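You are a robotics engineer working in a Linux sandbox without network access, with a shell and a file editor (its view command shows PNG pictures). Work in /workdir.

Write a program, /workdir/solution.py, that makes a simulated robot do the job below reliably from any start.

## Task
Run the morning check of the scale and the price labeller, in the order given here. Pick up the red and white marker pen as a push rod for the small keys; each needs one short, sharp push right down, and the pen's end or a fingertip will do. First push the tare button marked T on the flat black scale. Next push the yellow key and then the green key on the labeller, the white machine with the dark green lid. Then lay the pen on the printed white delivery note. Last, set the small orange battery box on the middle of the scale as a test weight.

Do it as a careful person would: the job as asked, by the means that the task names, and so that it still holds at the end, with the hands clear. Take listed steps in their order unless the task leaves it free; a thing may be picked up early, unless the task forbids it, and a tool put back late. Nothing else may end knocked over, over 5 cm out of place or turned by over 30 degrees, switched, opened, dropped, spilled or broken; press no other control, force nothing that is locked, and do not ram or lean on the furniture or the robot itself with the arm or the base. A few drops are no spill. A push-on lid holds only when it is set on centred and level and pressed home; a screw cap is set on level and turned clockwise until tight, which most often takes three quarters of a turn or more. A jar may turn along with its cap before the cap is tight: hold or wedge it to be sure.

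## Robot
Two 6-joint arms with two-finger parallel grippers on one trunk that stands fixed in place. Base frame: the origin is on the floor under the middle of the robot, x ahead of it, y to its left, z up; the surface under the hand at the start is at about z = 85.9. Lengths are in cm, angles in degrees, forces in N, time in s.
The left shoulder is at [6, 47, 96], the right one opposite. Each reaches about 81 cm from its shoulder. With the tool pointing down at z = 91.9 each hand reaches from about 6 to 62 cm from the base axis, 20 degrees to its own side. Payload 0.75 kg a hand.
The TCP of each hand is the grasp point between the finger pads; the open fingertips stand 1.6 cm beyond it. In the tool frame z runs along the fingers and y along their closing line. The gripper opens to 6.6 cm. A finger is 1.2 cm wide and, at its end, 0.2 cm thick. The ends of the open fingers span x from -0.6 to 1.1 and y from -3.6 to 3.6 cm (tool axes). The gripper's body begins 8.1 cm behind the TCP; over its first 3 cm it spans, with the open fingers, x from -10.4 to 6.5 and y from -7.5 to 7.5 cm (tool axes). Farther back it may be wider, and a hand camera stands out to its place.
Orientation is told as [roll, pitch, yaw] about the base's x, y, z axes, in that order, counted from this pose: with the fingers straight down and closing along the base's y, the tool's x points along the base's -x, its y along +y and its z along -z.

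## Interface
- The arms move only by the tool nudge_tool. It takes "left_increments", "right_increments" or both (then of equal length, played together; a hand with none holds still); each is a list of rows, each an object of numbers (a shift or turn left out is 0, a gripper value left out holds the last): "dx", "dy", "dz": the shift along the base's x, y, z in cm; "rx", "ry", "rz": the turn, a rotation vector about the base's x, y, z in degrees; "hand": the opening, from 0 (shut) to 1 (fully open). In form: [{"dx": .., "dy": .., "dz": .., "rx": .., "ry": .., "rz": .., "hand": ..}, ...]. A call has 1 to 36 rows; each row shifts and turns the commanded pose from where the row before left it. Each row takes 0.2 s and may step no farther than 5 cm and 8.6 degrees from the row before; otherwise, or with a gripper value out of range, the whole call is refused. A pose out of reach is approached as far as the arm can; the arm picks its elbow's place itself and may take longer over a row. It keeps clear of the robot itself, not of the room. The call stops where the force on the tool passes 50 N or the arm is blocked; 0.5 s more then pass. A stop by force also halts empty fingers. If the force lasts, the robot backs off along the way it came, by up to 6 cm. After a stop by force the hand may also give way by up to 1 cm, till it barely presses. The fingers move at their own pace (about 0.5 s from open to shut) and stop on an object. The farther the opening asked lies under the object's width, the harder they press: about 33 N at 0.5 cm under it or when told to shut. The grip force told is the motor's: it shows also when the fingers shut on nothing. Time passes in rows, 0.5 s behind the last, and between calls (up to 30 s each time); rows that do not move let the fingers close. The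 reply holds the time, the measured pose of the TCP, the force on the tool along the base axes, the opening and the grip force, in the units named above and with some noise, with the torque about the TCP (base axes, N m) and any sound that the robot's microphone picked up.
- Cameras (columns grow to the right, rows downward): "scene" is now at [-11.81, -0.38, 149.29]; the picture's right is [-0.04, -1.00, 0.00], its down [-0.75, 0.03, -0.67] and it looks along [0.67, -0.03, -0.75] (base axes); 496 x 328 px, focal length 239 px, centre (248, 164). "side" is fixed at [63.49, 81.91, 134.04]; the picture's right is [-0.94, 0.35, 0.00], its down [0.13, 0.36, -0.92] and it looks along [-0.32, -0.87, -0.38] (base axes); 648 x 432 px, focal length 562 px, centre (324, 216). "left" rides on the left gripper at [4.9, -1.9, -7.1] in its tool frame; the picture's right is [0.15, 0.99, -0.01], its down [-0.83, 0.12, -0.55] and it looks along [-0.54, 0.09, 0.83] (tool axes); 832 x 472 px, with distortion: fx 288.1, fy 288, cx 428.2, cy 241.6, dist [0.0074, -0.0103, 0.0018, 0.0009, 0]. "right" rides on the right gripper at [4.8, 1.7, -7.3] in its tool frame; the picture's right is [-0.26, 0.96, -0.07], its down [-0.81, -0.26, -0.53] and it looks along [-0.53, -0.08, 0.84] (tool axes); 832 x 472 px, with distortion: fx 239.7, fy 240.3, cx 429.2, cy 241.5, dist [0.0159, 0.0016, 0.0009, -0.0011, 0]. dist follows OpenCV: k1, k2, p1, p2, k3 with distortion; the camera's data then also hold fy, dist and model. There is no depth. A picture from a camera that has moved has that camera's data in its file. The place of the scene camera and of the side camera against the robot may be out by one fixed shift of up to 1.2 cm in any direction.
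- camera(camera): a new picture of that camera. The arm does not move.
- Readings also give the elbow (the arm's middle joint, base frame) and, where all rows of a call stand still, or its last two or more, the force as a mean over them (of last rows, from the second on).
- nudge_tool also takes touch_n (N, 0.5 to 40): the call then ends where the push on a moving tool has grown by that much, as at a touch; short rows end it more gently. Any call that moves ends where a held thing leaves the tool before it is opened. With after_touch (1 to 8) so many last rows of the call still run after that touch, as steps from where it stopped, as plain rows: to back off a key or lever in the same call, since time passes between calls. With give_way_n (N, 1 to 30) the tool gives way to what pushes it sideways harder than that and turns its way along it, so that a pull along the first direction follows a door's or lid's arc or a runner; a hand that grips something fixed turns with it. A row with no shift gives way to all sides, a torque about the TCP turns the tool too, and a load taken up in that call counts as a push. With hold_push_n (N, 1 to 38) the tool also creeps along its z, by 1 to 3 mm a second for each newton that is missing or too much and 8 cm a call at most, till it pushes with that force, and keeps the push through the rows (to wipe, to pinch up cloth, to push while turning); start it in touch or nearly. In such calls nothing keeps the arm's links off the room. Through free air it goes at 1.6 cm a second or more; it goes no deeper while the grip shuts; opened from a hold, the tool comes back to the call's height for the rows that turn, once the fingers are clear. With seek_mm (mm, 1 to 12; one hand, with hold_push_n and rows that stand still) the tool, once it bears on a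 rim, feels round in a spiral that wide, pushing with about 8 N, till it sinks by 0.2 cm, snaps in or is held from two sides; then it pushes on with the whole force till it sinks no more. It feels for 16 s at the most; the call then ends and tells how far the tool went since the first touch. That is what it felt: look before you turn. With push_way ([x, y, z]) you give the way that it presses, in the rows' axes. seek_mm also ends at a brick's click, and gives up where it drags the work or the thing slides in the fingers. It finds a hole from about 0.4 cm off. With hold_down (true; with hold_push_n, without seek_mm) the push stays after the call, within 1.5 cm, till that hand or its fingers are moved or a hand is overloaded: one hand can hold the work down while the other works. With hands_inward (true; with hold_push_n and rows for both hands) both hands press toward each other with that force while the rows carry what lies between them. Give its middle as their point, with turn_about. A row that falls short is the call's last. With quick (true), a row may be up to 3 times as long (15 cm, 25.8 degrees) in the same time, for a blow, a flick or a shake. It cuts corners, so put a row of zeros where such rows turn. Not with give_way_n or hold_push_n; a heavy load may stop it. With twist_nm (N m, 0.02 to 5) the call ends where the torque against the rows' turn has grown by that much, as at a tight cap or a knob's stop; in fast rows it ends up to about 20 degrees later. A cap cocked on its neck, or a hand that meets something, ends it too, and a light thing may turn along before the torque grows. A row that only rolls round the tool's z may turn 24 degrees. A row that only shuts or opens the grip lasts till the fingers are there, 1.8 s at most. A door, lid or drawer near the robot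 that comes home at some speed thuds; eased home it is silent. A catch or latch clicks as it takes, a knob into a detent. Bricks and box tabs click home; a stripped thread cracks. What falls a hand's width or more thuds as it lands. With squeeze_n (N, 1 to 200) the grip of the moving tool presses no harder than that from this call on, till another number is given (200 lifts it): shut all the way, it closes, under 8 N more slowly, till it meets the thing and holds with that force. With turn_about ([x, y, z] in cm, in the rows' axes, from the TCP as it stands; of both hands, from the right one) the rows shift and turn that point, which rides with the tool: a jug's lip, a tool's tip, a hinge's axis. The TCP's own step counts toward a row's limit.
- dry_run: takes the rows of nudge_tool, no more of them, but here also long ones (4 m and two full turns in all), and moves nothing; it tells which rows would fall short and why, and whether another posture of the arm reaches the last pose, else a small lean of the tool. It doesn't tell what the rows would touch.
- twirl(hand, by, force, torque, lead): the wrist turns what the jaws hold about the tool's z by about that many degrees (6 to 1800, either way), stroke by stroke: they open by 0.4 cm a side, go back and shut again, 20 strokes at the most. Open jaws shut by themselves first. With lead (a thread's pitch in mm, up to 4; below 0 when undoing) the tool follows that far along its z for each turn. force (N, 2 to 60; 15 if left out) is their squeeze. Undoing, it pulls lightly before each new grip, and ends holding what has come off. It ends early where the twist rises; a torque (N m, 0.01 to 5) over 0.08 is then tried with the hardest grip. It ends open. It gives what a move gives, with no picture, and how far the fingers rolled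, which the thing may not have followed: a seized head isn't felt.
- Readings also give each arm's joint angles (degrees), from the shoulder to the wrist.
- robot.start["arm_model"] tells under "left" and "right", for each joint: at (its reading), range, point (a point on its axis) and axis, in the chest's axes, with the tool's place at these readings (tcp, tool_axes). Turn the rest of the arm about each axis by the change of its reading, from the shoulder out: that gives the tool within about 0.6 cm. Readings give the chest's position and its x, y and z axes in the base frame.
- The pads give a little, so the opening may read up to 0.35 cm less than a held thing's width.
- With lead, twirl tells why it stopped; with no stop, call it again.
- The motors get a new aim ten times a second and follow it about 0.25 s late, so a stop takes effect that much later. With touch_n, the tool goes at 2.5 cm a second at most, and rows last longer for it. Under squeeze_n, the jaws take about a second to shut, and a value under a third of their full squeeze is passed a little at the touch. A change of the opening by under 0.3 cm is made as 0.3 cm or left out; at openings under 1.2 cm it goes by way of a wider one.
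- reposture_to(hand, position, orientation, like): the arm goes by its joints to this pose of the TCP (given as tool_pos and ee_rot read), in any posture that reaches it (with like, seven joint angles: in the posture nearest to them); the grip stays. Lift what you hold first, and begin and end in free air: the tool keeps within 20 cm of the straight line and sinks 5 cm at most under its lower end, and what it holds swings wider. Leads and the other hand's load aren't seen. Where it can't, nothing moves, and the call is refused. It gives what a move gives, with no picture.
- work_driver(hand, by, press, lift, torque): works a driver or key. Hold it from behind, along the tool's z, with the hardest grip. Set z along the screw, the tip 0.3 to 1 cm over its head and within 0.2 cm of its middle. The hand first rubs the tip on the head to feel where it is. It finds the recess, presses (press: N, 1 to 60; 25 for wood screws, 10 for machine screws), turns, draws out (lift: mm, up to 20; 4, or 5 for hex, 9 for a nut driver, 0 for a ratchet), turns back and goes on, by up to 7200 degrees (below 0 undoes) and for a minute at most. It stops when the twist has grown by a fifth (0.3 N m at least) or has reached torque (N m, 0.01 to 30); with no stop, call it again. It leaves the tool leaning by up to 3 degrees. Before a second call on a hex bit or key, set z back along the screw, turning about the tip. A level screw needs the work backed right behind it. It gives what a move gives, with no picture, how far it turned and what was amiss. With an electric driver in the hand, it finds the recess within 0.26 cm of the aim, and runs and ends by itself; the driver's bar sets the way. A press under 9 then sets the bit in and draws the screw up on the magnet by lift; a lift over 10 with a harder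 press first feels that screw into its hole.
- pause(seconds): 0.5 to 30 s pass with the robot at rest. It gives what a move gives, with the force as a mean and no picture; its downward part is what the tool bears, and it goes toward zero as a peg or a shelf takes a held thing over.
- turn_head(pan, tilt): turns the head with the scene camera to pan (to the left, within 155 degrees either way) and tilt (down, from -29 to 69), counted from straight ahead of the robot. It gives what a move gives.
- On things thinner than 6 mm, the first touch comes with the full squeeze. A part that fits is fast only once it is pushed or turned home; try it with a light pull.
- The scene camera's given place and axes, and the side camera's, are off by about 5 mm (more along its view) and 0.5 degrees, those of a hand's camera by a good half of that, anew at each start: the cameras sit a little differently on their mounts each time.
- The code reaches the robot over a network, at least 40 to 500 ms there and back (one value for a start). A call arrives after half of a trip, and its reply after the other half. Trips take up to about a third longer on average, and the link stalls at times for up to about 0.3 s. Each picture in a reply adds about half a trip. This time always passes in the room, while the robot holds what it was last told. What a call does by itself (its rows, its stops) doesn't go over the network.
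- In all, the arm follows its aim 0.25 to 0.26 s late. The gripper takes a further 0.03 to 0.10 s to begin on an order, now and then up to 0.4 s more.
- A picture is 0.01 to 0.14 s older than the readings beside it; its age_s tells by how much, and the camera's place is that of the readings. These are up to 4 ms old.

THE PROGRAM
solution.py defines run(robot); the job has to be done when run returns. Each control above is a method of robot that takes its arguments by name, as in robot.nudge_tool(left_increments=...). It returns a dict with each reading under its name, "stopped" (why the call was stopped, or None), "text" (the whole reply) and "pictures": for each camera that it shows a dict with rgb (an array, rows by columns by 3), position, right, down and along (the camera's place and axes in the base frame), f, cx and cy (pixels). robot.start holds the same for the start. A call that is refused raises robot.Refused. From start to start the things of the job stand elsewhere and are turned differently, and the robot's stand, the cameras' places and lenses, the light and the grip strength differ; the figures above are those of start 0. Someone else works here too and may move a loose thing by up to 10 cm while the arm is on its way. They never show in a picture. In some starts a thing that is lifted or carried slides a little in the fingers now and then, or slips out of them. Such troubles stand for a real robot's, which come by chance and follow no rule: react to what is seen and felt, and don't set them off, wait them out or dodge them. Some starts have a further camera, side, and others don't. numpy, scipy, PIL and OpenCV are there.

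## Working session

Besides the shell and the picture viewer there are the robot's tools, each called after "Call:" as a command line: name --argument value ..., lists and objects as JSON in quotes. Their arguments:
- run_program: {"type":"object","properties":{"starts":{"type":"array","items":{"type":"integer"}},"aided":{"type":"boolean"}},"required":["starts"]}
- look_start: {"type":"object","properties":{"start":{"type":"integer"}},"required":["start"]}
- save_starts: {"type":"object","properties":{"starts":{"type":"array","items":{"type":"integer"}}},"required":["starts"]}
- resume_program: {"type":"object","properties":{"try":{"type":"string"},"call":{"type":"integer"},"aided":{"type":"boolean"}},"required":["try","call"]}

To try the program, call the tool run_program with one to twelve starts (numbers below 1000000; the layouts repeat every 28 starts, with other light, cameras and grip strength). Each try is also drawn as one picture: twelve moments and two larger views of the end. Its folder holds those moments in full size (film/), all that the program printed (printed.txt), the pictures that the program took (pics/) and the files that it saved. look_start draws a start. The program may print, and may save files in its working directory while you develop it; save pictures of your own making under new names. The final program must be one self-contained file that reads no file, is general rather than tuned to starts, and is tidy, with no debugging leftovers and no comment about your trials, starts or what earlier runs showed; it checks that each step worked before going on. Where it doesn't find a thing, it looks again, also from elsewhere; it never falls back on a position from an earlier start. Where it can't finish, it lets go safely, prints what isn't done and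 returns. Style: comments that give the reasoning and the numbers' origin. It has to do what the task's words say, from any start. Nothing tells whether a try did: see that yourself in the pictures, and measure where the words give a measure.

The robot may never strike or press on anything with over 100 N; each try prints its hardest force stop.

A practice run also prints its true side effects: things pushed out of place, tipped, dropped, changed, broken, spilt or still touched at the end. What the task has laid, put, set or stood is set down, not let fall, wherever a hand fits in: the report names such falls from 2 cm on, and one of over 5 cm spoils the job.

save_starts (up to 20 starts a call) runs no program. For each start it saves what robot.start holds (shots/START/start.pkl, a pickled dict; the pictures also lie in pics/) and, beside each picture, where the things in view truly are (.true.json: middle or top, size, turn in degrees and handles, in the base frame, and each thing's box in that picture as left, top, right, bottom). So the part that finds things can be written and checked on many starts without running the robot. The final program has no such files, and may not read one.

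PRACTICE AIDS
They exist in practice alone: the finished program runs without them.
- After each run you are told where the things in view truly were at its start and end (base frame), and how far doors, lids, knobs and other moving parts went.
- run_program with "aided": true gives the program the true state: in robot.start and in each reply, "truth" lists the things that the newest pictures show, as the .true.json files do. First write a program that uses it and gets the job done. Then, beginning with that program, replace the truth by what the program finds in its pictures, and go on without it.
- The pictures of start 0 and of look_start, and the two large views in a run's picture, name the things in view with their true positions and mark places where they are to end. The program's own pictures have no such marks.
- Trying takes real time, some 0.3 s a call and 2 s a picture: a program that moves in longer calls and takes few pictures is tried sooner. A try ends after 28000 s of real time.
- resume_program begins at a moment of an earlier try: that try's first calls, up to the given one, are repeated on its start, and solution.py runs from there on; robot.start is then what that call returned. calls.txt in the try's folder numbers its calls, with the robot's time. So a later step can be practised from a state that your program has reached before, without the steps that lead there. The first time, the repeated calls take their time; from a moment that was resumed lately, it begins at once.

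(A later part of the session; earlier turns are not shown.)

```bash
cd /workdir && sed -n 1000,1475p solution.py
```

```text
            crowding = np.maximum(*(self.crowding(*pose, grasp.opening, [grasp.name])
                                    for pose in poses))
            elbow = np.minimum(*(arm.elbow_for(*pose) for pose in poses))
            costs[able] = (np.where(crowding > 1.0, np.inf, 8 * crowding ** 2)
                           + (1 + grasp.weight / 2) * ramp(elbow, 55, 25) ** 2
                           + 0.2 * (arm.joints_for(*poses[0])[:, 5] / 170) ** 2)
        return costs

    def best_place(self, arm, grasp, places, limit=np.inf):
        """The cheapest of the places (feet, yaws, costs); returns (cost, foot, yaw)."""
        feet, yaws, costs = places
        best = (np.inf, None, None)
        order = np.argsort(costs)
        for some in np.array_split(order, len(order) // 300 + 1):
            if len(some) and costs[some[0]] < min(best[0], limit):
                total = costs[some] + self.pose_costs(arm, grasp, feet[some], yaws[some])
                if total.min() < best[0]:
                    best = (total.min(), feet[some[total.argmin()]], yaws[some[total.argmin()]])
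        return best

    def best_grasp(self, arm, name, places):
        """The grasp that serves best for both picking up and setting down at one of the
        places; returns (cost, grasp)."""
        thing = self.things[name]
        yaws = thing.yaw + np.array([0.0, 180.0])
        # Keeping the present yaw, if it is as good, saves half a turn after each new look.
        turning = 0.3 * np.abs(wrap(yaws - heading(arm.axes[:, 1]) + 90)) / 180
        best = (np.inf, None)
        for cost, *option in grasp_options(name, thing.size):
            if cost >= best[0]:
                break
            grasp = Grasp(name, thing.size, *option)
            costs = cost + turning + self.pose_costs(arm, grasp, thing.foot, yaws)
            if costs.min() < best[0]:
                cost = costs.min() + self.best_place(arm, grasp, places, best[0] - costs.min())[0]
                if cost < best[0]:
                    best, grasp.way_round = (cost, grasp), 180.0 * costs.argmin()
        return best

    def places_on_note(self):
        """Places for the pen: near the note's middle, with both ends well inside its edges."""
        note = self.things["note"]
        spots = np.array([(x, y, 0) for x in np.arange(-6, 7, 1.5) for y in np.arange(-6, 7, 1.5)])
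        feet, yaws = with_yaws(note.point(spots))
        half = about_z(yaws) @ (PEN_LENGTH / 2, 0, 0)
        margin = np.min([note.size[:2] / 2 - np.abs(note.local(feet + end)[:, :2])
                         for end in (half, -half)], axis=(0, 2))
        costs = (length(feet - note.foot) / 3.5) ** 2 + 0.3 * np.maximum(3 - margin, 0) ** 2
        return feet, yaws, costs

    def places_on_scale(self):
        feet, yaws = with_yaws(self.things["scale"].point([PAN_AT]))
        return feet, yaws, np.zeros(len(yaws))

    def free_places(self, name, arms):
        """A dozen free spots on the bench, with all yaws, that these arms reach best and
        that are not far from where the thing lay."""
        spots = self.map.plan.points[::5, ::5].reshape(-1, 3) * (1, 1, 0) + self.z * UP
        reach = np.max([length((spots - arm.shoulder)[:, :2]) for arm in arms], axis=0)
        room = np.min([block.distance(spots + UP) for block in self.blocks([name, "note"])]
                      + [self.map.distance(spots), self.map.at(self.map.inland, spots)], axis=0)
        # The pen's ends and the box's corners lie within 7 cm of their middles.
        costs = ((np.maximum(10 - room, 0) / 3) ** 2
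                 + ramp(self.things["note"].distance(spots), 7, 0))
        effort = ((reach - 50) / 7) ** 2 + length(spots - self.things[name].foot) / 40
        chosen = [k for k in np.argsort(costs + effort) if room[k] > 7][:12]
        feet, yaws = with_yaws(spots[chosen])
        return feet, yaws, np.repeat(costs[chosen], len(YAWS))

    def places_between(self, giver, taker):
        """Places where one arm can leave the box so that the other can take it."""
        feet, yaws, costs = self.free_places("box", [giver, taker])
        size = self.things["box"].size
        plain_grasps = [(cost, Grasp("box", size, lean, tilt, shift, opening))
                        for cost, lean, tilt, shift, opening in grasp_options("box", size)
                        if lean % 10 == 0 and lean >= 0 and tilt == shift == 0]
        taking = [cost + self.pose_costs(taker, grasp, feet, yaws + half)
                  for cost, grasp in plain_grasps for half in (0, 180)]
        return feet, yaws, costs + np.min(taking, axis=0)

    def waiting_place(self, arm):
        """The nearest place over free bench where the left hand is out of the right one's
        way: two hands' breadths, 26 cm, to the left of the keys. The pen waits 4 cm up."""
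        spots = self.map.plan.points[::2, ::2].reshape(-1, 3)
        wants = np.array([26 + self.things["keys"].foot[1] - spots[:, 1],
                          12 - self.map.distance(spots), 10 - self.things["box"].distance(spots),
                          10 - self.map.at(self.map.inland, spots)])
        costs = length((spots - arm.position)[:, :2]) + 3 * np.maximum(wants, 0).sum(axis=0)
        return at_height(spots[costs.argmin()], self.z + arm.load.offset[2] + 4)

    def pushing_axes(self, arm, point, options):
        """Of the options (yaw, lean, roll, cost), the attitude for pushing this point."""
        yaw, lean, roll, cost = np.array(options, float).T
        axes = attitude(yaw, lean, roll)
        position = point - fingertip(axes)
        able = arm.reaches(position + 3 * UP, axes, 24) & arm.reaches(position - 2 * UP, axes)
        cost += np.where(able, 8 * self.crowding(position, axes, 0, fingers=False) ** 2, np.inf)
        cost += 2 * ramp(arm.elbow_for(position, axes), 55, 25) ** 2
        if np.isinf(cost.min()):
            raise Trouble("the key is out of reach")
        return axes[cost.argmin()]

    def route(self, arm, position, axes):
        """Stops that lead up, across and down to a pose, no higher than the way needs, so
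        that a thing that slips has not far to fall."""
        ignore = [arm.load.name] if arm.load else []
        best = (np.inf, None)
        for z in max(arm.position[2], position[2]) + np.arange(0, 22, 2):
            stops = [arm.raised(arm.position, arm.axes, z), arm.raised(position, axes, z)]
            across = arm.path(stops, 2.0)[len(arm.path(stops[:1], 2.0)):]
            line, attitudes = map(np.array, zip(*across))
            # In a long move the hand may run 1.5 cm under its line.
            crowding = self.crowding(line - 1.5 * UP, attitudes, arm.width, ignore, arm.load).max()
            if crowding < best[0] - 0.05:
                best = (crowding, stops)
        return best[1] + [(position, axes)]


# ---------------------------------------------------------------- the job

SPOTTERS = {"scale": spot_scale, "keys": spot_keys, "note": spot_note, "pen": spot_pen,
            "box": spot_box}
OUTLINES = {"pen": pen_outlines, "scale": scale_outlines, "keys": key_outlines, "box": box_outlines}
WHOLE_BENCH = (18, 80, -55, 60)     # all that either hand can reach
# Here the hands are above everything on the bench and out of the scene camera's way.
PARKING = {"left": np.array([24.0, 55.0, 113.0]), "right": np.array([26.0, -47.0, 113.0])}


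class Job:
    """The steps of the morning check. Each raises Trouble if it fails and can then be redone."""

    def __init__(self, robot):
        self.robot, self.bench = robot, Bench()
        self.arms = self.left, self.right = Arm(robot, "left"), Arm(robot, "right")
        self.errand = None      # the arm that carries the box, and where it is to bring it
        self.carries = 0        # how often the box has been set down
        self.slides = 0         # how often it has slid in the fingers
        self.laid_yaw = None    # the pen's yaw, once it has been laid on the note
        self.aside = 0          # moves every viewpoint a little from one attempt to the next

    # ---- looking

    def overviews(self):
        """Pictures of the whole bench, each from somewhere else, taken as they are asked for."""
        for pan, tilt in ((8, 46), (25, 52), (-10, 40)):
            self.robot.turn_head(pan=pan + 3 * self.aside, tilt=tilt)
            yield View(self.robot.camera(camera="scene")["pictures"]["scene"])
        if "side" in self.robot.start["pictures"]:
            yield View(self.robot.camera(camera="side")["pictures"]["side"])
        for arm, yaw in ((self.left, -25.0), (self.right, 35.0)):
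            if arm.load is None:
                arm.go(at_height(arm.shoulder + about_z(yaw)[:, 0] * 52, PARKING[arm.side][2]),
                       attitude(yaw, 10.0))
                view = arm.look()
                self.park(arm)
                yield view

    def spot_from_afar(self, view, name):
        search = partial(SPOTTERS[name], view, self.bench.z, WHOLE_BENCH)
        thing = None
        if name == "pen" and self.laid_yaw is not None:
            # The white barrel does not show on the paper, so the pen may seem turned round.
            thing = search(self.laid_yaw + np.arange(-45, 46, 5))
        thing = thing or search()
        if thing and name in ("pen", "box", "scale"):
            return self.put_on_ground(view, name, thing)
        return thing

    def survey(self, *needed):
        """Parks the free hands and finds the things anew; looks on until it has the needed."""
        held = {arm.load.name for arm in self.arms if arm.load}
        for arm in self.arms:
            if not arm.load:
                self.park(arm)
        # An arm that is still over the bench may hide things, which then keep their places.
        missing, views = set(needed if held else SPOTTERS) - held, []
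        for view in self.overviews():
            view.position = view.position + self.bench.correction
            views.append(view)
            for name in filter(missing.__contains__, SPOTTERS):
                thing = self.spot_from_afar(view, name)
                if thing:
                    self.bench.seen_from_afar(name, thing)
                    missing.remove(name)
            if missing.isdisjoint(needed):
                break
        else:
            raise Trouble("cannot find the " + " and the ".join(sorted(missing & set(needed))))
        if not held:
            low = [thing for name, thing in self.bench.things.items() if name != "keys"]
            self.bench.map = BenchMap(views[0], self.bench.z, low)

    def put_on_ground(self, view, name, thing):
        """A far picture tells no depth, so the thing is taken to rest on the bench or the scale."""
        middle = view.pixels(thing.point(UP * thing.size[2] / 2))

        def foot_at(z):
            return at_height(view.on_level(middle, z + thing.size[2] / 2), z)

        thing.foot, scale = foot_at(self.bench.z), self.bench.things.get("scale")
        if name != "scale" and scale is not None:
            on_scale = foot_at(scale.point(PAN_AT)[2])
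            if scale.distance(on_scale) < 0.1:
                thing.foot = on_scale
        return fit_outlines(thing, OUTLINES[name](view, thing), (3, 0.05, 10))[0]

    def locate(self, arm, name, near):
        """Finds a thing with a hand's camera. The first look searches all round, since someone
        may have moved it by 10 cm; the look from near checks and refines the first."""
        view, guess = arm.look(), self.bench.things[name]
        if not near:
            guess = (spot_tare(view, guess) if name == "scale"
                     else SPOTTERS[name](view, guess.foot[2], area_around(guess.foot, 12)))
            if guess is None:
                raise Trouble(f"the {name} is not where it was")
        thing, skew, doubts = guess, arm.skew, (1.5, 0.5, 5) if near else (3, 0.7, 15)
        for _ in range(2):
            sightings = OUTLINES[name](view.skewed(skew), thing)
            thing, skew, share = fit_outlines(guess, sightings, doubts, skew)
        # Outline pixels are the evidence. The T, or both keys, must be in the last picture, so
        # that no other spot gets pushed; both ends of the pen must be in the first.
        counts = [len(outline) for _, _, outline in sightings]
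        vital = {"scale": sum(counts[1:]), "keys": min(counts)} if near else {"pen": min(counts)}
        evidence = vital.get(name, sum(counts))
        if share < 0.5 or evidence < 12 or length(thing.foot - guess.foot) > (3.5 if near else 6):
            raise Trouble(f"the {name} is not clearly seen")
        arm.skew = skew
        if near:
            self.bench.seen_from_near(name, thing)
        else:
            self.bench.things[name] = thing

    def first_look(self, arm, name, point, axes):
        """Finds a thing from 16 cm off. The point is brought between the open fingers in the
        picture, or midway between the shut fingers and the picture's upper edge."""
        offset = (-5.5 if arm.width > 3 else -1.0, 1.5 * self.aside, 16.0 + abs(self.aside))
        self.travel(arm, *arm.within_reach(point, axes, offset))
        self.locate(arm, name, near=False)

    # ---- moving

    def check(self, arm, ran):
        """After a move: is the load still held, and did the move run to its end?"""
        if arm.load is not None:
            if not ran:
                arm.play([{}] * 3)      # lets the fingers close, should they be empty
            if arm.width < arm.load.size[1] / 3:
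                name, arm.load = arm.load.name, None
                raise Trouble(f"the {name} slipped out of the fingers")
        if not ran:
            raise Trouble(f"the {arm.side} arm was stopped")

    def travel(self, arm, position, axes):
        stops = self.bench.route(arm, position, axes)
        self.check(arm, arm.move(stops, step=2.5 if arm.load else 3.5))

    def park(self, arm):
        position = PARKING[arm.side]
        if length(arm.position - position) > 3:
            raised = arm.raised(arm.position, arm.axes, position[2])
            self.check(arm, arm.move([raised, (position, attitude(0.0))]))

    # ---- picking up and setting down

    def pick_up(self, arm, name, places):
        """Takes a thing so that it can be set down at one of the places that places() gives."""
        def plan():
            _, grasp = self.bench.best_grasp(arm, name, places())
            if grasp is None:
                raise Trouble(f"the {arm.side} hand cannot get at the {name}")
            return grasp

        def pose(height):
            thing = self.bench.things[name]
            position, axes = grasp.pose(thing.foot, thing.yaw + grasp.way_round)
            return above(position, axes, height), axes

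        grasp = plan()
        arm.grip(FULL_OPENING)
        thing = self.bench.things[name]
        self.first_look(arm, name, thing.foot + UP, attitude(thing.yaw + grasp.way_round))
        grasp = plan()
        self.travel(arm, *pose(grasp.rise + 1))
        arm.grip(grasp.opening)
        self.locate(arm, name, near=True)
        self.check(arm, arm.settle_at(*pose(grasp.rise - 0.8), (0.2, 0.6, 1.5)))
        if name == "pen":
            # So thin a thing needs the fingertips right on the bench, which only touch can tell.
            self.check(arm, arm.go(*pose(0.8), step=1.0))
            arm.touch_down(pose(-1.5)[0][2], grasp.sink)
        else:
            self.check(arm, arm.settle_at(*pose(0), (0.5, 0.8, 0.5)))
        arm.grip(0, min(grasp.squeeze + self.slides, FULL_SQUEEZE))
        width = arm.width       # reads up to 1 cm short, as the pads and the card give
        if not -1.2 < width - grasp.size[1] < 0.6:
            self.release(arm, grasp)
            raise Trouble(f"the fingers missed the {name}")
        arm.load = grasp
        self.check(arm, arm.go(*arm.raised(*pose(0), arm.position[2] + grasp.lift), step=1.0))
        # A firm grip settles by up to 0.3 cm. More shows that only the fingers' narrow ends
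        # still hold the box; it is then put back and taken anew, a newton harder.
        if name == "box" and arm.width < width - 0.5 and self.slides < 2:
            self.slides += 1
            arm.touch_down(pose(-2)[0][2])
            self.release(arm, grasp)
            raise Trouble("the box slid in the fingers")

    def set_down(self, arm, *wanted):
        """Sets the load down, by touch, at the best of the wanted places. Failing those, it
        goes onto a free part of the bench, from where it can be taken anew."""
        grasp = arm.load
        for places in (*wanted, partial(self.bench.free_places, grasp.name, [arm])):
            _, foot, yaw = self.bench.best_place(arm, grasp, places())
            if foot is not None:
                break
        else:
            raise Trouble(f"the {arm.side} hand finds no place for the {grasp.name}")
        position, axes = grasp.pose(foot, yaw)
        self.travel(arm, position + 3.5 * UP, axes)
        self.check(arm, arm.settle_at(position + 1.5 * UP, axes, (0.4, 0.4, 1.5)))
        touched = arm.touch_down(position[2] - 3)
        self.check(arm, True)
        if not touched:
            raise Trouble(f"nothing bears the {grasp.name}")
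        self.bench.things[grasp.name] = Block(foot, yaw - grasp.way_round, grasp.size)
        self.release(arm, grasp)

    def release(self, arm, grasp):
        arm.grip(grasp.opening, grasp.squeeze)
        arm.load = None
        self.check(arm, arm.go(above(arm.position, arm.axes, grasp.rise + 1), arm.axes, step=1.5))

    # ---- pushing keys

    def push(self, name, spot, options, beside, stride):
        """One short push on the key at this spot of the thing, with the right hand's shut
        fingertips. They hide a key that is under them, so it is sighted from beside it.
        The push, a stride a row, and the way back are one call, so it lasts under a second."""
        arm = self.right

        def target():
            return self.bench.things[name].point(spot) - fingertip(axes)

        arm.grip(0)
        axes = self.bench.pushing_axes(arm, self.bench.things[name].point(spot), options)
        self.first_look(arm, name, self.bench.things[name].point(spot), axes)
        sideways = (beside + 0.3 * self.aside) * unit(at_height(axes[:, 0], 0))
        self.travel(arm, target() - sideways + (3.5 + abs(self.aside)) * UP, axes)
        self.locate(arm, name, near=True)
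        # The keys take about 2 N; the rest is for the joints' friction and errors in height.
        for force in (9, 16):
            self.check(arm, arm.go(target() + 3.5 * UP, axes, step=2.0))
            self.check(arm, arm.settle_at(target() + 2.2 * UP, axes, (0.15, 0.2, 0.6)))
            bottom = force * arm.give(target()) + 0.4
            depths = [*np.arange(stride - 2.2, bottom - 0.3, stride), bottom, bottom, -4.0]
            ran = arm.follow(arm.path([(target() - depth * UP, axes) for depth in depths])[1:])
            clicked = "click" in str(arm.reply.get("heard"))
            if not ran:
                arm.go(target() + 4 * UP, axes)
            if clicked:
                return
        raise Trouble("the key did not click")

    # ---- the steps

    def hold_pen(self):
        """Sees to it that the left hand has the pen, and is out of the right one's way."""
        arm = self.left
        if arm.load is None:
            self.survey(*SPOTTERS)
            self.laid_yaw = None
            self.pick_up(arm, "pen", self.bench.places_on_note)
        waiting = self.bench.waiting_place(arm)
        if length(waiting - arm.position) > 2:
            self.travel(arm, waiting, arm.axes)
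        self.check(arm, arm.play([{}]))

    def push_tare(self):
        self.hold_pen()
        outward = heading(self.bench.things["scale"].point(TARE_AT) - self.right.shoulder)
        options = [(outward, lean, roll, (lean / 40) ** 2 + (wrap(roll + 90) / 90) ** 2)
                   for lean in range(0, 45, 5) for roll in range(-160, 170, 10)]
        self.push("scale", TARE_AT, options, beside=2.0, stride=0.8)

    def push_key(self, side):
        self.hold_pen()
        # The hand leans in from the front, to reach that far and to keep off the tower beside
        # the keys, and has its camera on top. The push itself still goes straight down.
        facing = self.bench.things["keys"].yaw
        options = [(facing + askew, lean, roll,
                    ((lean - 45) / 30) ** 2 + ((askew - 15) / 40) ** 2 + ((roll - 180) / 40) ** 2)
                   for askew in range(-15, 50, 5) for lean in range(30, 75, 3)
                   for roll in range(150, 211, 10)]
        self.push("keys", (0, side * KEY_SPACING / 2, KEY_HEIGHT), options, beside=5.0, stride=1.3)

    def lay_pen(self):
        if self.laid_yaw is not None and self.pen_on_note():
            return
        self.hold_pen()
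        self.park(self.right)
        self.set_down(self.left, self.bench.places_on_note)
        self.laid_yaw = self.bench.things["pen"].yaw
        self.survey("pen")
        if not self.pen_on_note():
            raise Trouble("the pen does not lie on the note")

    def pen_on_note(self):
        pen, note = self.bench.things["pen"], self.bench.things["note"]
        return np.all(np.abs(note.local(pen.foot)[:2]) < note.size[:2] / 2 - 3)

    def plan_box(self):
        """The arm that is to take the box next, and the places to which it is to bring it:
        onto the scale or, if that is awkward for both, to where the other can take over."""
        options = []
        for arm, other in (self.arms, self.arms[::-1]):
            between = partial(self.bench.places_between, arm, other)
            # A handover gets dearer with each carry, so that the box never goes to and fro.
            for places, detour in ((self.bench.places_on_scale, 0), (between, 2 + 3 * self.carries)):
                cost, _ = self.bench.best_grasp(arm, "box", places())
                options.append((cost + detour, arm, places))
        return min(options, key=lambda option: option[0])[1:]

    def weigh_box(self):
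        for _ in range(2):
            if not (self.left.load or self.right.load):
                # A box that got there by falling has not been set down, and is taken again.
                if self.errand is None and self.box_on_scale():
                    return
                self.errand = arm, places = self.plan_box()
                self.pick_up(arm, "box", places)
            self.set_down(*self.errand)
            self.errand, self.carries = None, self.carries + 1
            self.survey("scale", "box")
        if not self.box_on_scale():
            raise Trouble("the box is not on the scale's middle")

    def box_on_scale(self):
        offset = self.bench.things["scale"].point(PAN_AT) - self.bench.things["box"].foot
        return length(offset[:2]) < 2       # the scene camera tells this to about 1 cm

    def let_go(self, arm):
        """Leaves whatever the hand holds on a free part of the bench and draws back."""
        if arm.load:
            self.set_down(arm)
        self.park(arm)

    def attempt(self, title, step, thing=None):
        """Tries a step up to five times, after a failure with a new search for the thing
        named; tells whether it was done."""
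        for self.aside in (0, 1, -1, 2, -2):
            try:
                if self.aside and thing:
                    self.survey(thing)
                step()
                return True
            # The last two can come from a picture that shows too little to fit anything to.
            except (Trouble, self.robot.Refused, ValueError, cv2.error) as trouble:
                print(f"Trying to {title}: {trouble}.")
        return False


def run(robot):
    job = Job(robot)
    steps = [("pick up the pen", job.hold_pen),
             ("push the tare button", job.push_tare, "scale"),
             ("push the yellow key", partial(job.push_key, -1), "keys"),
             ("push the green key", partial(job.push_key, 1), "keys"),
             ("lay the pen on the note", job.lay_pen, "pen"),
             ("set the box on the scale", job.weigh_box, "box"),
             ("see that the pen is still on the note", job.lay_pen, "pen")]
    while steps and job.attempt(*steps[0]):
        del steps[0]
    for arm in job.arms[::-1]:
        job.attempt(f"clear the {arm.side} hand", partial(job.let_go, arm))
    print("Not done: " + "; ".join(step[0] for step in steps) + "." if steps
          else "The morning check is done.")
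```

```bash
cd /workdir && python3 -c "
from PIL import Image
d='runs/034_start5041/pics/'
names=['009_left','013_left','036_left','040_left','048_left','052_left']
ims=[Image.open(d+n+'.png').convert('RGB').resize((624,354)) for n in names]
W=Image.new('RGB',(1248,354*3))
for i,im in enumerate(ims): W.paste(im,((i%2)*624,(i//2)*354))
W.save('/tmp/m5041.png')
"; sed -n 1,60p runs/034_start5041/calls.txt | cut -c1-220
```

```text
1 4.5 s nudge_tool
2 7.2 s nudge_tool
3 8.5 s turn_head
4 8.6 s camera
5 18.3 s nudge_tool
6 22.0 s nudge_tool
7 22.1 s camera
8 25.4 s nudge_tool
9 26.6 s nudge_tool
10 26.8 s camera
11 28.2 s nudge_tool
12 29.7 s nudge_tool
13 30.5 s nudge_tool
14 31.4 s nudge_tool
15 32.2 s nudge_tool
16 33.0 s nudge_tool
17 33.9 s nudge_tool
18 34.7 s nudge_tool
19 35.5 s nudge_tool
20 37.0 s nudge_tool
21 43.0 s nudge_tool
22 44.6 s nudge_tool
23 48.5 s nudge_tool
24 49.7 s turn_head
25 49.8 s camera
26 59.3 s nudge_tool
27 64.0 s nudge_tool
28 64.1 s camera
29 67.8 s nudge_tool
30 69.2 s nudge_tool
31 69.4 s camera
32 74.4 s nudge_tool
33 75.6 s turn_head
34 75.7 s camera
35 85.2 s nudge_tool
36 89.3 s nudge_tool
37 89.5 s camera
38 93.0 s nudge_tool
39 94.5 s nudge_tool
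40 94.6 s camera
41 96.0 s nudge_tool
42 97.5 s nudge_tool
43 98.3 s nudge_tool
44 99.1 s nudge_tool
45 100.0 s nudge_tool
46 100.8 s nudge_tool
47 102.3 s nudge_tool
48 104.7 s nudge_tool
49 106.6 s nudge_tool
50 107.4 s nudge_tool
51 108.3 s nudge_tool
52 109.9 s nudge_tool
53 114.4 s nudge_tool
54 114.5 s camera
55 116.8 s nudge_tool
56 116.9 s camera
57 118.2 s nudge_tool
58 119.2 s nudge_tool
59 121.6 s nudge_tool
60 122.5 s nudge_tool
```

View /tmp/m5041.png

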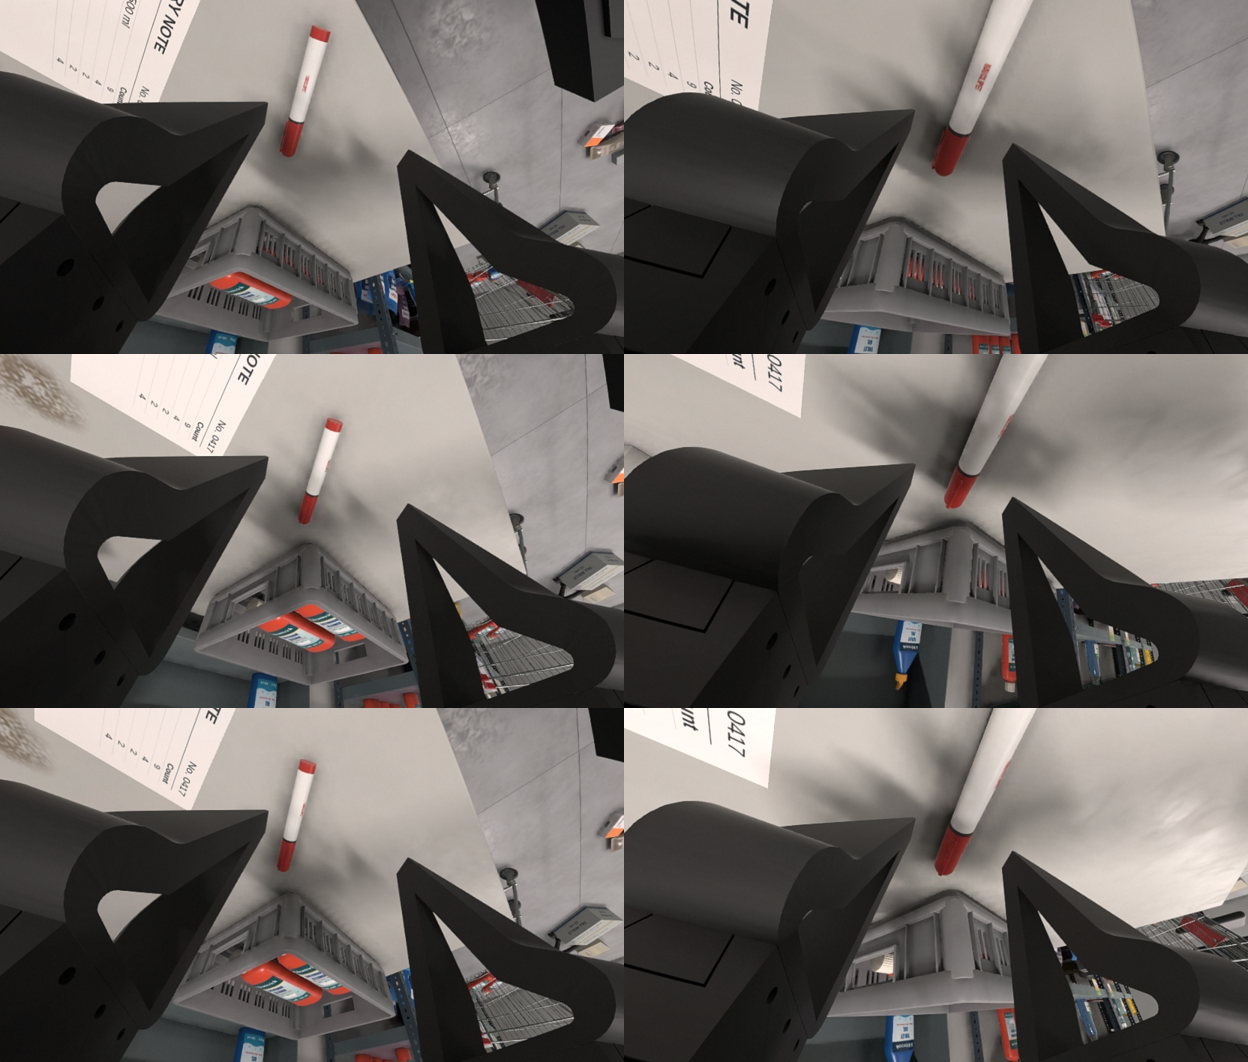

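Call:
run_program --starts '[5050,5051,5052,5053,5054,5055,5056,5057,5058]'

```text
start 5050: the program ran to its end; ended at 176 s after 93 calls; force stops 0; side effects: none; picture: runs/035_start5050/film.png
truly, at the start (base frame, cm): marker pen middle [42.2, 30.7, 87.2], turned -47.0 degrees; kitchen scale tare button middle [55.6, -23.1, 88.2], slid to -0.0 (shut 0.0, open 0.2); clear key middle [66.4, -14.7, 96.5], slid to -0.0 (shut 0.0, open 0.2); print key middle [66.3, -9.2, 96.5], slid to -0.0 (shut 0.0, open 0.2); delivery note middle [57.0, 30.4, 86.3], turned -102.0 degrees; battery box middle [45.8, 8.7, 88.3], turned 43.0 degrees; kitchen scale pan top [47.9, -14.1, 88.1], turned 13.0 degrees; kitchen scale middle [48.3, -15.9, 87.2], turned 13.0 degrees
truly, at the end (base frame, cm): marker pen middle [57.3, 29.8, 87.1], turned -63.0 degrees; clear key middle [66.4, -14.7, 96.5], slid to -0.0 (shut 0.0, open 0.2); print key middle [66.3, -9.2, 96.5], slid to -0.0 (shut 0.0, open 0.2); delivery note middle [56.4, 30.1, 86.3], turned -102.0 degrees; battery box middle [47.5, -14.2, 90.1]; kitchen scale pan top [47.9, -14.1, 88.1], turned 13.0 degrees
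truly, parts that move: kitchen scale tare button slides from 0 (shut) to 2 (open) mm: -0 at the start, -0 to -0 on the way, -0 at the end; clear key slides from 0 (shut) to 2 (open) mm: -0 at the start, -0 to -0 on the way, -0 at the end; print key slides from 0 (shut) to 2 (open) mm: -0 at the start, -0 to -0 on the way, -0 at the end; left bench drawer slides from 0 (shut) to 330 (open) mm: 0 at the start, 0 to 0 on the way, 0 at the end; labeller roll lid turns from 0 (shut) to 105 (open) degrees: -0 at the start, -0 to -0 on the way, -0 at the end; right bench drawer slides from 0 (shut) to 330 (open) mm: 0 at the start, 0 to 0 on the way, 0 at the end
The morning check is done.

start 5051: the program ran to its end; ended at 177 s after 95 calls; force stops 0; side effects: none; picture: runs/035_start5051/film.png
truly, at the start (base frame, cm): marker pen middle [43.6, 25.9, 86.9], turned -60.0 degrees; kitchen scale tare button middle [51.6, -29.1, 87.9], slid to -0.0 (shut 0.0, open 0.2); clear key middle [64.4, -21.0, 96.1], slid to -0.0 (shut 0.0, open 0.2); print key middle [65.0, -15.5, 96.1], slid to -0.0 (shut 0.0, open 0.2); delivery note middle [60.0, 20.3, 86.0], turned -103.0 degrees; battery box middle [57.8, 2.2, 88.0], turned -159.0 degrees; kitchen scale pan top [45.7, -18.9, 87.8], turned 2.0 degrees; kitchen scale middle [45.8, -20.7, 86.9], turned 2.0 degrees; right bench drawer middle [42.6, -38.4, 74.0], slid to 0.0 (shut 0.0, open 33.0); price labeller middle [68.9, -25.0, 96.7], turned -96.0 degrees
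truly, at the end (base frame, cm): marker pen middle [60.3, 20.9, 86.9], turned -59.0 degrees; clear key middle [64.4, -21.0, 96.1], slid to -0.0 (shut 0.0, open 0.2); print key middle [65.0, -15.5, 96.1], slid to -0.0 (shut 0.0, open 0.2); delivery note middle [60.0, 20.3, 86.0], turned -103.0 degrees; battery box middle [46.6, -18.1, 89.7]; kitchen scale pan top [45.7, -18.9, 87.8], turned 2.0 degrees; kitchen scale middle [45.8, -20.7, 86.9], turned 2.0 degrees; right bench drawer middle [42.6, -38.4, 74.0], slid to 0.0 (shut 0.0, open 33.0)
truly, parts that move: kitchen scale tare button slides from 0 (shut) to 2 (open) mm: -0 at the start, -0 to -0 on the way, -0 at the end; clear key slides from 0 (shut) to 2 (open) mm: -0 at the start, -0 to -0 on the way, -0 at the end; print key slides from 0 (shut) to 2 (open) mm: -0 at the start, -0 to -0 on the way, -0 at the end; right bench drawer slides from 0 (shut) to 330 (open) mm: 0 at the start, 0 to 0 on the way, 0 at the end; left bench drawer slides from 0 (shut) to 330 (open) mm: 0 at the start, 0 to 0 on the way, 0 at the end; labeller roll lid turns from 0 (shut) to 105 (open) degrees: -0 at the start, -0 to -0 on the way, -0 at the end
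The morning check is done.

start 5052: the program ran to its end; ended at 168 s after 92 calls; force stops 0; side effects: none; picture: runs/035_start5052/film.png
truly, at the start (base frame, cm): marker pen middle [40.2, 47.2, 86.4], turned 100.0 degrees; kitchen scale tare button middle [49.8, -15.9, 87.4], slid to -0.0 (shut 0.0, open 0.2); clear key middle [62.6, -7.0, 95.7], slid to -0.0 (shut 0.0, open 0.2); print key middle [62.4, -1.5, 95.7], slid to -0.0 (shut 0.0, open 0.2); delivery note middle [56.8, 28.6, 85.5], turned -92.0 degrees; battery box middle [43.3, 23.3, 87.5], turned 131.0 degrees; kitchen scale pan top [42.2, -6.9, 87.3], turned 12.0 degrees; kitchen scale middle [42.6, -8.6, 86.4], turned 12.0 degrees
truly, at the end (base frame, cm): marker pen middle [56.6, 28.6, 86.5], turned 50.0 degrees; kitchen scale tare button middle [49.8, -15.9, 87.4], slid to -0.0 (shut 0.0, open 0.2); clear key middle [62.6, -7.0, 95.7], slid to -0.0 (shut 0.0, open 0.2); print key middle [62.4, -1.5, 95.7], slid to -0.0 (shut 0.0, open 0.2); delivery note middle [56.7, 28.7, 85.5], turned -92.0 degrees; battery box middle [42.4, -7.3, 89.3]; kitchen scale pan top [42.2, -6.9, 87.3], turned 12.0 degrees; bathroom cleaner cap middle [56.3, 61.3, 89.0], turned -177.0 degrees; bathroom cleaner bottle middle [55.7, 71.4, 89.0], turned -177.0 degrees; left bench drawer middle [41.1, 48.9, 73.6], slid to 0.0 (shut 0.0, open 33.0)
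truly, parts that move: kitchen scale tare button slides from 0 (shut) to 2 (open) mm: -0 at the start, -0 to -0 on the way, -0 at the end; clear key slides from 0 (shut) to 2 (open) mm: -0 at the start, -0 to -0 on the way, -0 at the end; print key slides from 0 (shut) to 2 (open) mm: -0 at the start, -0 to -0 on the way, -0 at the end; left bench drawer slides from 0 (shut) to 330 (open) mm: 0 at the start, 0 to 0 on the way, 0 at the end; right bench drawer slides from 0 (shut) to 330 (open) mm: 0 at the start, 0 to 0 on the way, 0 at the end; labeller roll lid turns from 0 (shut) to 105 (open) degrees: -0 at the start, -0 to -0 on the way, -0 at the end
The morning check is done.

start 5053: the program ran to its end; ended at 252 s after 125 calls; force stops 0; side effects: none; picture: runs/035_start5053/film.png
truly, at the start (base frame, cm): marker pen middle [43.8, 27.5, 87.5], turned -135.0 degrees; kitchen scale tare button middle [54.3, -27.0, 88.5], slid to -0.0 (shut 0.0, open 0.2); clear key middle [69.5, -19.1, 96.8], slid to -0.0 (shut 0.0, open 0.2); print key middle [70.0, -13.6, 96.8], slid to -0.0 (shut 0.0, open 0.2); delivery note middle [66.6, 22.6, 86.6], turned 96.0 degrees; battery box middle [52.4, 4.0, 88.6], turned -14.0 degrees; kitchen scale pan top [50.4, -15.9, 88.4], turned -8.0 degrees; kitchen scale middle [50.2, -17.7, 87.5], turned -8.0 degrees
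truly, at the end (base frame, cm): marker pen middle [67.6, 23.6, 87.5], turned 141.0 degrees; clear key middle [69.5, -19.1, 96.8], slid to -0.0 (shut 0.0, open 0.2); print key middle [70.0, -13.6, 96.8], slid to -0.0 (shut 0.0, open 0.2); delivery note middle [66.3, 22.2, 86.6], turned 96.0 degrees; battery box middle [50.2, -16.2, 90.4]; kitchen scale pan top [50.4, -15.9, 88.4], turned -8.0 degrees
truly, parts that move: kitchen scale tare button slides from 0 (shut) to 2 (open) mm: -0 at the start, -0 to -0 on the way, -0 at the end; clear key slides from 0 (shut) to 2 (open) mm: -0 at the start, -0 to -0 on the way, -0 at the end; print key slides from 0 (shut) to 2 (open) mm: -0 at the start, -0 to -0 on the way, -0 at the end; left bench drawer slides from 0 (shut) to 330 (open) mm: 0 at the start, 0 to 0 on the way, 0 at the end; right bench drawer slides from 0 (shut) to 330 (open) mm: 0 at the start, 0 to 0 on the way, 0 at the end; labeller roll lid turns from 0 (shut) to 105 (open) degrees: -0 at the start, -0 to -0 on the way, -0 at the end
Trying to set the box on the scale: the box is not clearly seen.
The morning check is done.

start 5054: the program ran to its end; ended at 226 s after 101 calls; force stops 0; side effects: none; picture: runs/035_start5054/film.png
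truly, at the start (base frame, cm): marker pen middle [29.8, 28.1, 85.9], turned 65.0 degrees; kitchen scale tare button middle [50.3, -17.7, 86.9], slid to -0.0 (shut 0.0, open 0.2); clear key middle [62.7, -8.6, 95.2], slid to -0.0 (shut 0.0, open 0.2); print key middle [62.8, -3.1, 95.2], slid to -0.0 (shut 0.0, open 0.2); delivery note middle [56.1, 40.5, 85.0], turned -164.0 degrees; battery box middle [44.5, 13.3, 87.0], turned -169.0 degrees; kitchen scale pan top [43.7, -7.9, 86.8], turned 6.0 degrees; kitchen scale middle [43.9, -9.7, 85.9], turned 6.0 degrees; price labeller middle [67.5, -12.2, 95.8], turned -91.0 degrees
truly, at the end (base frame, cm): marker pen middle [56.5, 40.0, 85.8], turned 39.0 degrees; kitchen scale tare button middle [50.3, -17.6, 86.9], slid to -0.0 (shut 0.0, open 0.2); clear key middle [62.7, -8.6, 95.2], slid to -0.0 (shut 0.0, open 0.2); print key middle [62.8, -3.1, 95.2], slid to -0.0 (shut 0.0, open 0.2); delivery note middle [55.7, 41.2, 85.0], turned -164.0 degrees; battery box middle [44.1, -7.2, 88.8]; kitchen scale pan top [43.7, -7.9, 86.8], turned 6.0 degrees
truly, parts that move: kitchen scale tare button slides from 0 (shut) to 2 (open) mm: -0 at the start, -0 to -0 on the way, -0 at the end; clear key slides from 0 (shut) to 2 (open) mm: -0 at the start, -0 to -0 on the way, -0 at the end; print key slides from 0 (shut) to 2 (open) mm: -0 at the start, -0 to -0 on the way, -0 at the end; left bench drawer slides from 0 (shut) to 330 (open) mm: 0 at the start, 0 to 0 on the way, 0 at the end; right bench drawer slides from 0 (shut) to 330 (open) mm: 0 at the start, 0 to 0 on the way, 0 at the end; labeller roll lid turns from 0 (shut) to 105 (open) degrees: -0 at the start, -0 to -0 on the way, -0 at the end
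Trying to pick up the pen: the pen is not clearly seen.
The morning check is done.

start 5055: the program ran to its end; ended at 189 s after 92 calls; force stops 0; side effects: none; picture: runs/035_start5055/film.png
truly, at the start (base frame, cm): marker pen middle [44.9, 29.2, 87.3], turned -73.0 degrees; kitchen scale tare button middle [49.0, -19.5, 88.3], slid to -0.0 (shut 0.0, open 0.2); clear key middle [62.4, -11.0, 96.6], slid to -0.0 (shut 0.0, open 0.2); print key middle [63.0, -5.6, 96.6], slid to -0.0 (shut 0.0, open 0.2); delivery note middle [60.0, 23.1, 86.4], turned -115.0 degrees; battery box middle [49.1, 8.3, 88.4], turned 11.0 degrees; kitchen scale pan top [43.7, -8.9, 88.2], turned -1.0 degrees; kitchen scale middle [43.7, -10.7, 87.3], turned -1.0 degrees; right bench drawer middle [40.3, -28.1, 74.4], slid to 0.0 (shut 0.0, open 33.0); price labeller middle [66.8, -15.1, 97.1], turned -97.0 degrees
truly, at the end (base frame, cm): marker pen middle [60.5, 22.7, 87.3], turned 111.0 degrees; kitchen scale tare button middle [49.0, -19.5, 88.3], slid to -0.0 (shut 0.0, open 0.2); clear key middle [62.4, -11.0, 96.6], slid to -0.0 (shut 0.0, open 0.2); print key middle [63.0, -5.6, 96.6], slid to -0.0 (shut 0.0, open 0.2); delivery note middle [60.0, 23.1, 86.4], turned -115.0 degrees; battery box middle [43.8, -8.6, 90.2]; kitchen scale pan top [43.7, -8.9, 88.2], turned -1.0 degrees
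truly, parts that move: kitchen scale tare button slides from 0 (shut) to 2 (open) mm: -0 at the start, -0 to -0 on the way, -0 at the end; clear key slides from 0 (shut) to 2 (open) mm: -0 at the start, -0 to -0 on the way, -0 at the end; print key slides from 0 (shut) to 2 (open) mm: -0 at the start, -0 to -0 on the way, -0 at the end; right bench drawer slides from 0 (shut) to 330 (open) mm: 0 at the start, 0 to 0 on the way, 0 at the end; left bench drawer slides from 0 (shut) to 330 (open) mm: 0 at the start, 0 to 0 on the way, 0 at the end; labeller roll lid turns from 0 (shut) to 105 (open) degrees: -0 at the start, -0 to -0 on the way, -0 at the end
The morning check is done.

start 5056: the program ran to its end; ended at 215 s after 113 calls; force stops 0; side effects: none; picture: runs/035_start5056/film.png
truly, at the start (base frame, cm): marker pen middle [34.9, 29.2, 87.3], turned 62.0 degrees; kitchen scale tare button middle [51.9, -12.5, 88.3], slid to -0.0 (shut 0.0, open 0.2); clear key middle [63.4, -3.5, 96.6], slid to -0.0 (shut 0.0, open 0.2); print key middle [63.1, 2.0, 96.6], slid to -0.0 (shut 0.0, open 0.2); delivery note middle [52.1, 37.6, 86.4], turned -115.0 degrees; battery box middle [31.4, 11.9, 88.4], turned -79.0 degrees; kitchen scale pan top [43.1, -4.8, 88.2], turned 21.0 degrees; kitchen scale middle [43.7, -6.5, 87.3], turned 21.0 degrees; right bench drawer middle [44.5, -24.0, 74.5], slid to 0.0 (shut 0.0, open 33.0)
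truly, at the end (base frame, cm): marker pen middle [52.8, 38.2, 87.3], turned 27.0 degrees; kitchen scale tare button middle [52.0, -12.5, 88.3], slid to -0.0 (shut 0.0, open 0.2); clear key middle [63.4, -3.5, 96.6], slid to -0.0 (shut 0.0, open 0.2); print key middle [63.1, 2.0, 96.6], slid to -0.0 (shut 0.0, open 0.2); delivery note middle [52.0, 37.6, 86.4], turned -115.0 degrees; battery box middle [42.0, -4.8, 90.2]; kitchen scale pan top [43.0, -4.9, 88.2], turned 22.0 degrees; bathroom cleaner bottle middle [55.2, 70.1, 89.9], turned -160.0 degrees; left bench drawer middle [40.4, 51.9, 74.5], slid to 0.0 (shut 0.0, open 33.0)
truly, parts that move: kitchen scale tare button slides from 0 (shut) to 2 (open) mm: -0 at the start, -0 to -0 on the way, -0 at the end; clear key slides from 0 (shut) to 2 (open) mm: -0 at the start, -0 to -0 on the way, -0 at the end; print key slides from 0 (shut) to 2 (open) mm: -0 at the start, -0 to -0 on the way, -0 at the end; right bench drawer slides from 0 (shut) to 330 (open) mm: 0 at the start, 0 to 0 on the way, 0 at the end; left bench drawer slides from 0 (shut) to 330 (open) mm: 0 at the start, 0 to 0 on the way, 0 at the end; labeller roll lid turns from 0 (shut) to 105 (open) degrees: -0 at the start, -0 to -0 on the way, -0 at the end
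Trying to set the box on the scale: the box is not clearly seen.
Trying to set the box on the scale: the box slipped out of the fingers.
The morning check is done.

start 5057: the program ran to its end; ended at 172 s after 95 calls; force stops 0; side effects: none; picture: runs/035_start5057/film.png
truly, at the start (base frame, cm): marker pen middle [51.6, 28.7, 87.5], turned 177.0 degrees; kitchen scale tare button middle [54.7, -30.7, 88.5], slid to -0.0 (shut 0.0, open 0.2); clear key middle [67.3, -23.2, 96.8], slid to -0.0 (shut 0.0, open 0.2); print key middle [67.5, -17.7, 96.8], slid to -0.0 (shut 0.0, open 0.2); delivery note middle [62.2, 16.7, 86.6], turned -179.0 degrees; battery box middle [40.3, 4.0, 88.6], turned 112.0 degrees; kitchen scale pan top [47.5, -21.4, 88.4], turned 10.0 degrees; kitchen scale middle [47.8, -23.2, 87.5], turned 10.0 degrees
truly, at the end (base frame, cm): marker pen middle [62.7, 18.0, 87.6], turned 153.0 degrees; kitchen scale tare button middle [54.8, -30.7, 88.5], slid to -0.0 (shut 0.0, open 0.2); clear key middle [67.3, -23.2, 96.8], slid to -0.0 (shut 0.0, open 0.2); print key middle [67.5, -17.7, 96.8], slid to -0.0 (shut 0.0, open 0.2); delivery note middle [62.5, 17.1, 86.6], turned -179.0 degrees; battery box middle [47.5, -22.0, 90.4]; kitchen scale pan top [47.5, -21.5, 88.4], turned 10.0 degrees; kitchen scale middle [47.8, -23.2, 87.5], turned 10.0 degrees; right bench drawer middle [46.7, -42.0, 74.7], slid to 0.0 (shut 0.0, open 33.0)
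truly, parts that move: kitchen scale tare button slides from 0 (shut) to 2 (open) mm: -0 at the start, -0 to -0 on the way, -0 at the end; clear key slides from 0 (shut) to 2 (open) mm: -0 at the start, -0 to -0 on the way, -0 at the end; print key slides from 0 (shut) to 2 (open) mm: -0 at the start, -0 to -0 on the way, -0 at the end; right bench drawer slides from 0 (shut) to 330 (open) mm: 0 at the start, 0 to 0 on the way, 0 at the end; left bench drawer slides from 0 (shut) to 330 (open) mm: 0 at the start, 0 to 0 on the way, 0 at the end; labeller roll lid turns from 0 (shut) to 105 (open) degrees: -0 at the start, -0 to -0 on the way, -0 at the end
The morning check is done.

start 5058: the program ran to its end; ended at 166 s after 90 calls; force stops 0; side effects: none; picture: runs/035_start5058/film.png
truly, at the start (base frame, cm): marker pen middle [40.3, 36.0, 86.1], turned 137.0 degrees; kitchen scale tare button middle [51.9, -15.6, 87.1], slid to -0.0 (shut 0.0, open 0.2); clear key middle [64.6, -2.4, 95.4], slid to -0.0 (shut 0.0, open 0.2); print key middle [63.9, 3.1, 95.4], slid to -0.0 (shut 0.0, open 0.2); delivery note middle [55.1, 29.5, 85.2], turned 102.0 degrees; battery box middle [48.8, 13.7, 87.2], turned 173.0 degrees; kitchen scale pan top [46.4, -5.2, 87.0], turned 0.0 degrees; kitchen scale middle [46.4, -7.0, 86.1], turned 0.0 degrees
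truly, at the end (base frame, cm): marker pen middle [55.3, 29.3, 86.2], turned 140.0 degrees; kitchen scale tare button middle [51.9, -15.6, 87.1], slid to -0.0 (shut 0.0, open 0.2); clear key middle [64.6, -2.4, 95.4], slid to -0.0 (shut 0.0, open 0.2); print key middle [63.9, 3.1, 95.4], slid to -0.0 (shut 0.0, open 0.2); delivery note middle [55.1, 29.5, 85.2], turned 102.0 degrees; battery box middle [46.9, -5.4, 89.0]; kitchen scale pan top [46.4, -5.2, 87.0], turned 0.0 degrees; bathroom cleaner bottle middle [52.7, 71.0, 88.7], turned -145.0 degrees; left bench drawer middle [38.0, 51.4, 73.3], slid to 0.0 (shut 0.0, open 33.0)
truly, parts that move: kitchen scale tare button slides from 0 (shut) to 2 (open) mm: -0 at the start, -0 to -0 on the way, -0 at the end; clear key slides from 0 (shut) to 2 (open) mm: -0 at the start, -0 to -0 on the way, -0 at the end; print key slides from 0 (shut) to 2 (open) mm: -0 at the start, -0 to -0 on the way, -0 at the end; left bench drawer slides from 0 (shut) to 330 (open) mm: 0 at the start, 0 to 0 on the way, 0 at the end; labeller roll lid turns from 0 (shut) to 105 (open) degrees: -0 at the start, -0 to -0 on the way, -0 at the end; right bench drawer slides from 0 (shut) to 330 (open) mm: -0 at the start, -0 to -0 on the way, -0 at the end
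The morning check is done.
```

```bash
cd /workdir; cat runs/035_start5056/calls.txt | sed -n 62,115p | tr '\n' ';'; ls runs/035_start5056/pics | grep png | tr '\n' ' '
```

```text
62 107.5 s nudge_tool;63 108.3 s nudge_tool;64 109.7 s nudge_tool;65 111.2 s nudge_tool;66 115.6 s nudge_tool;67 116.7 s turn_head;68 116.7 s camera;69 125.5 s nudge_tool;70 129.9 s nudge_tool;71 130.0 s camera;72 133.1 s nudge_tool;73 134.3 s nudge_tool;74 134.3 s camera;75 139.1 s nudge_tool;76 140.2 s turn_head;77 140.2 s camera;78 148.2 s nudge_tool;79 152.6 s nudge_tool;80 152.6 s camera;81 155.7 s nudge_tool;82 156.8 s nudge_tool;83 156.9 s camera;84 158.2 s nudge_tool;85 159.6 s nudge_tool;86 162.1 s nudge_tool;87 163.9 s nudge_tool;88 165.7 s nudge_tool;89 167.5 s nudge_tool;90 172.4 s nudge_tool;91 173.5 s turn_head;92 173.6 s camera;93 181.7 s nudge_tool;94 186.6 s nudge_tool;95 186.7 s camera;96 189.8 s nudge_tool;97 191.0 s nudge_tool;98 191.0 s camera;99 192.3 s nudge_tool;100 193.7 s nudge_tool;101 196.3 s nudge_tool;102 198.0 s nudge_tool;103 200.8 s nudge_tool;104 202.0 s nudge_tool;105 202.8 s nudge_tool;106 203.5 s nudge_tool;107 204.3 s nudge_tool;108 205.1 s nudge_tool;109 206.4 s nudge_tool;110 208.2 s nudge_tool;111 213.8 s nudge_tool;112 214.8 s turn_head;113 214.9 s camera;000_left.png 000_right.png 000_scene.png 000_side.png 005_scene.png 009_left.png 013_left.png 032_right.png 034_right.png 044_right.png 047_right.png 055_right.png 058_right.png 084_scene.png 088_left.png 092_left.png 096_scene.png 100_left.png 104_left.png 114_scene.png 118_left.png 121_left.png 138_scene.png 
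```

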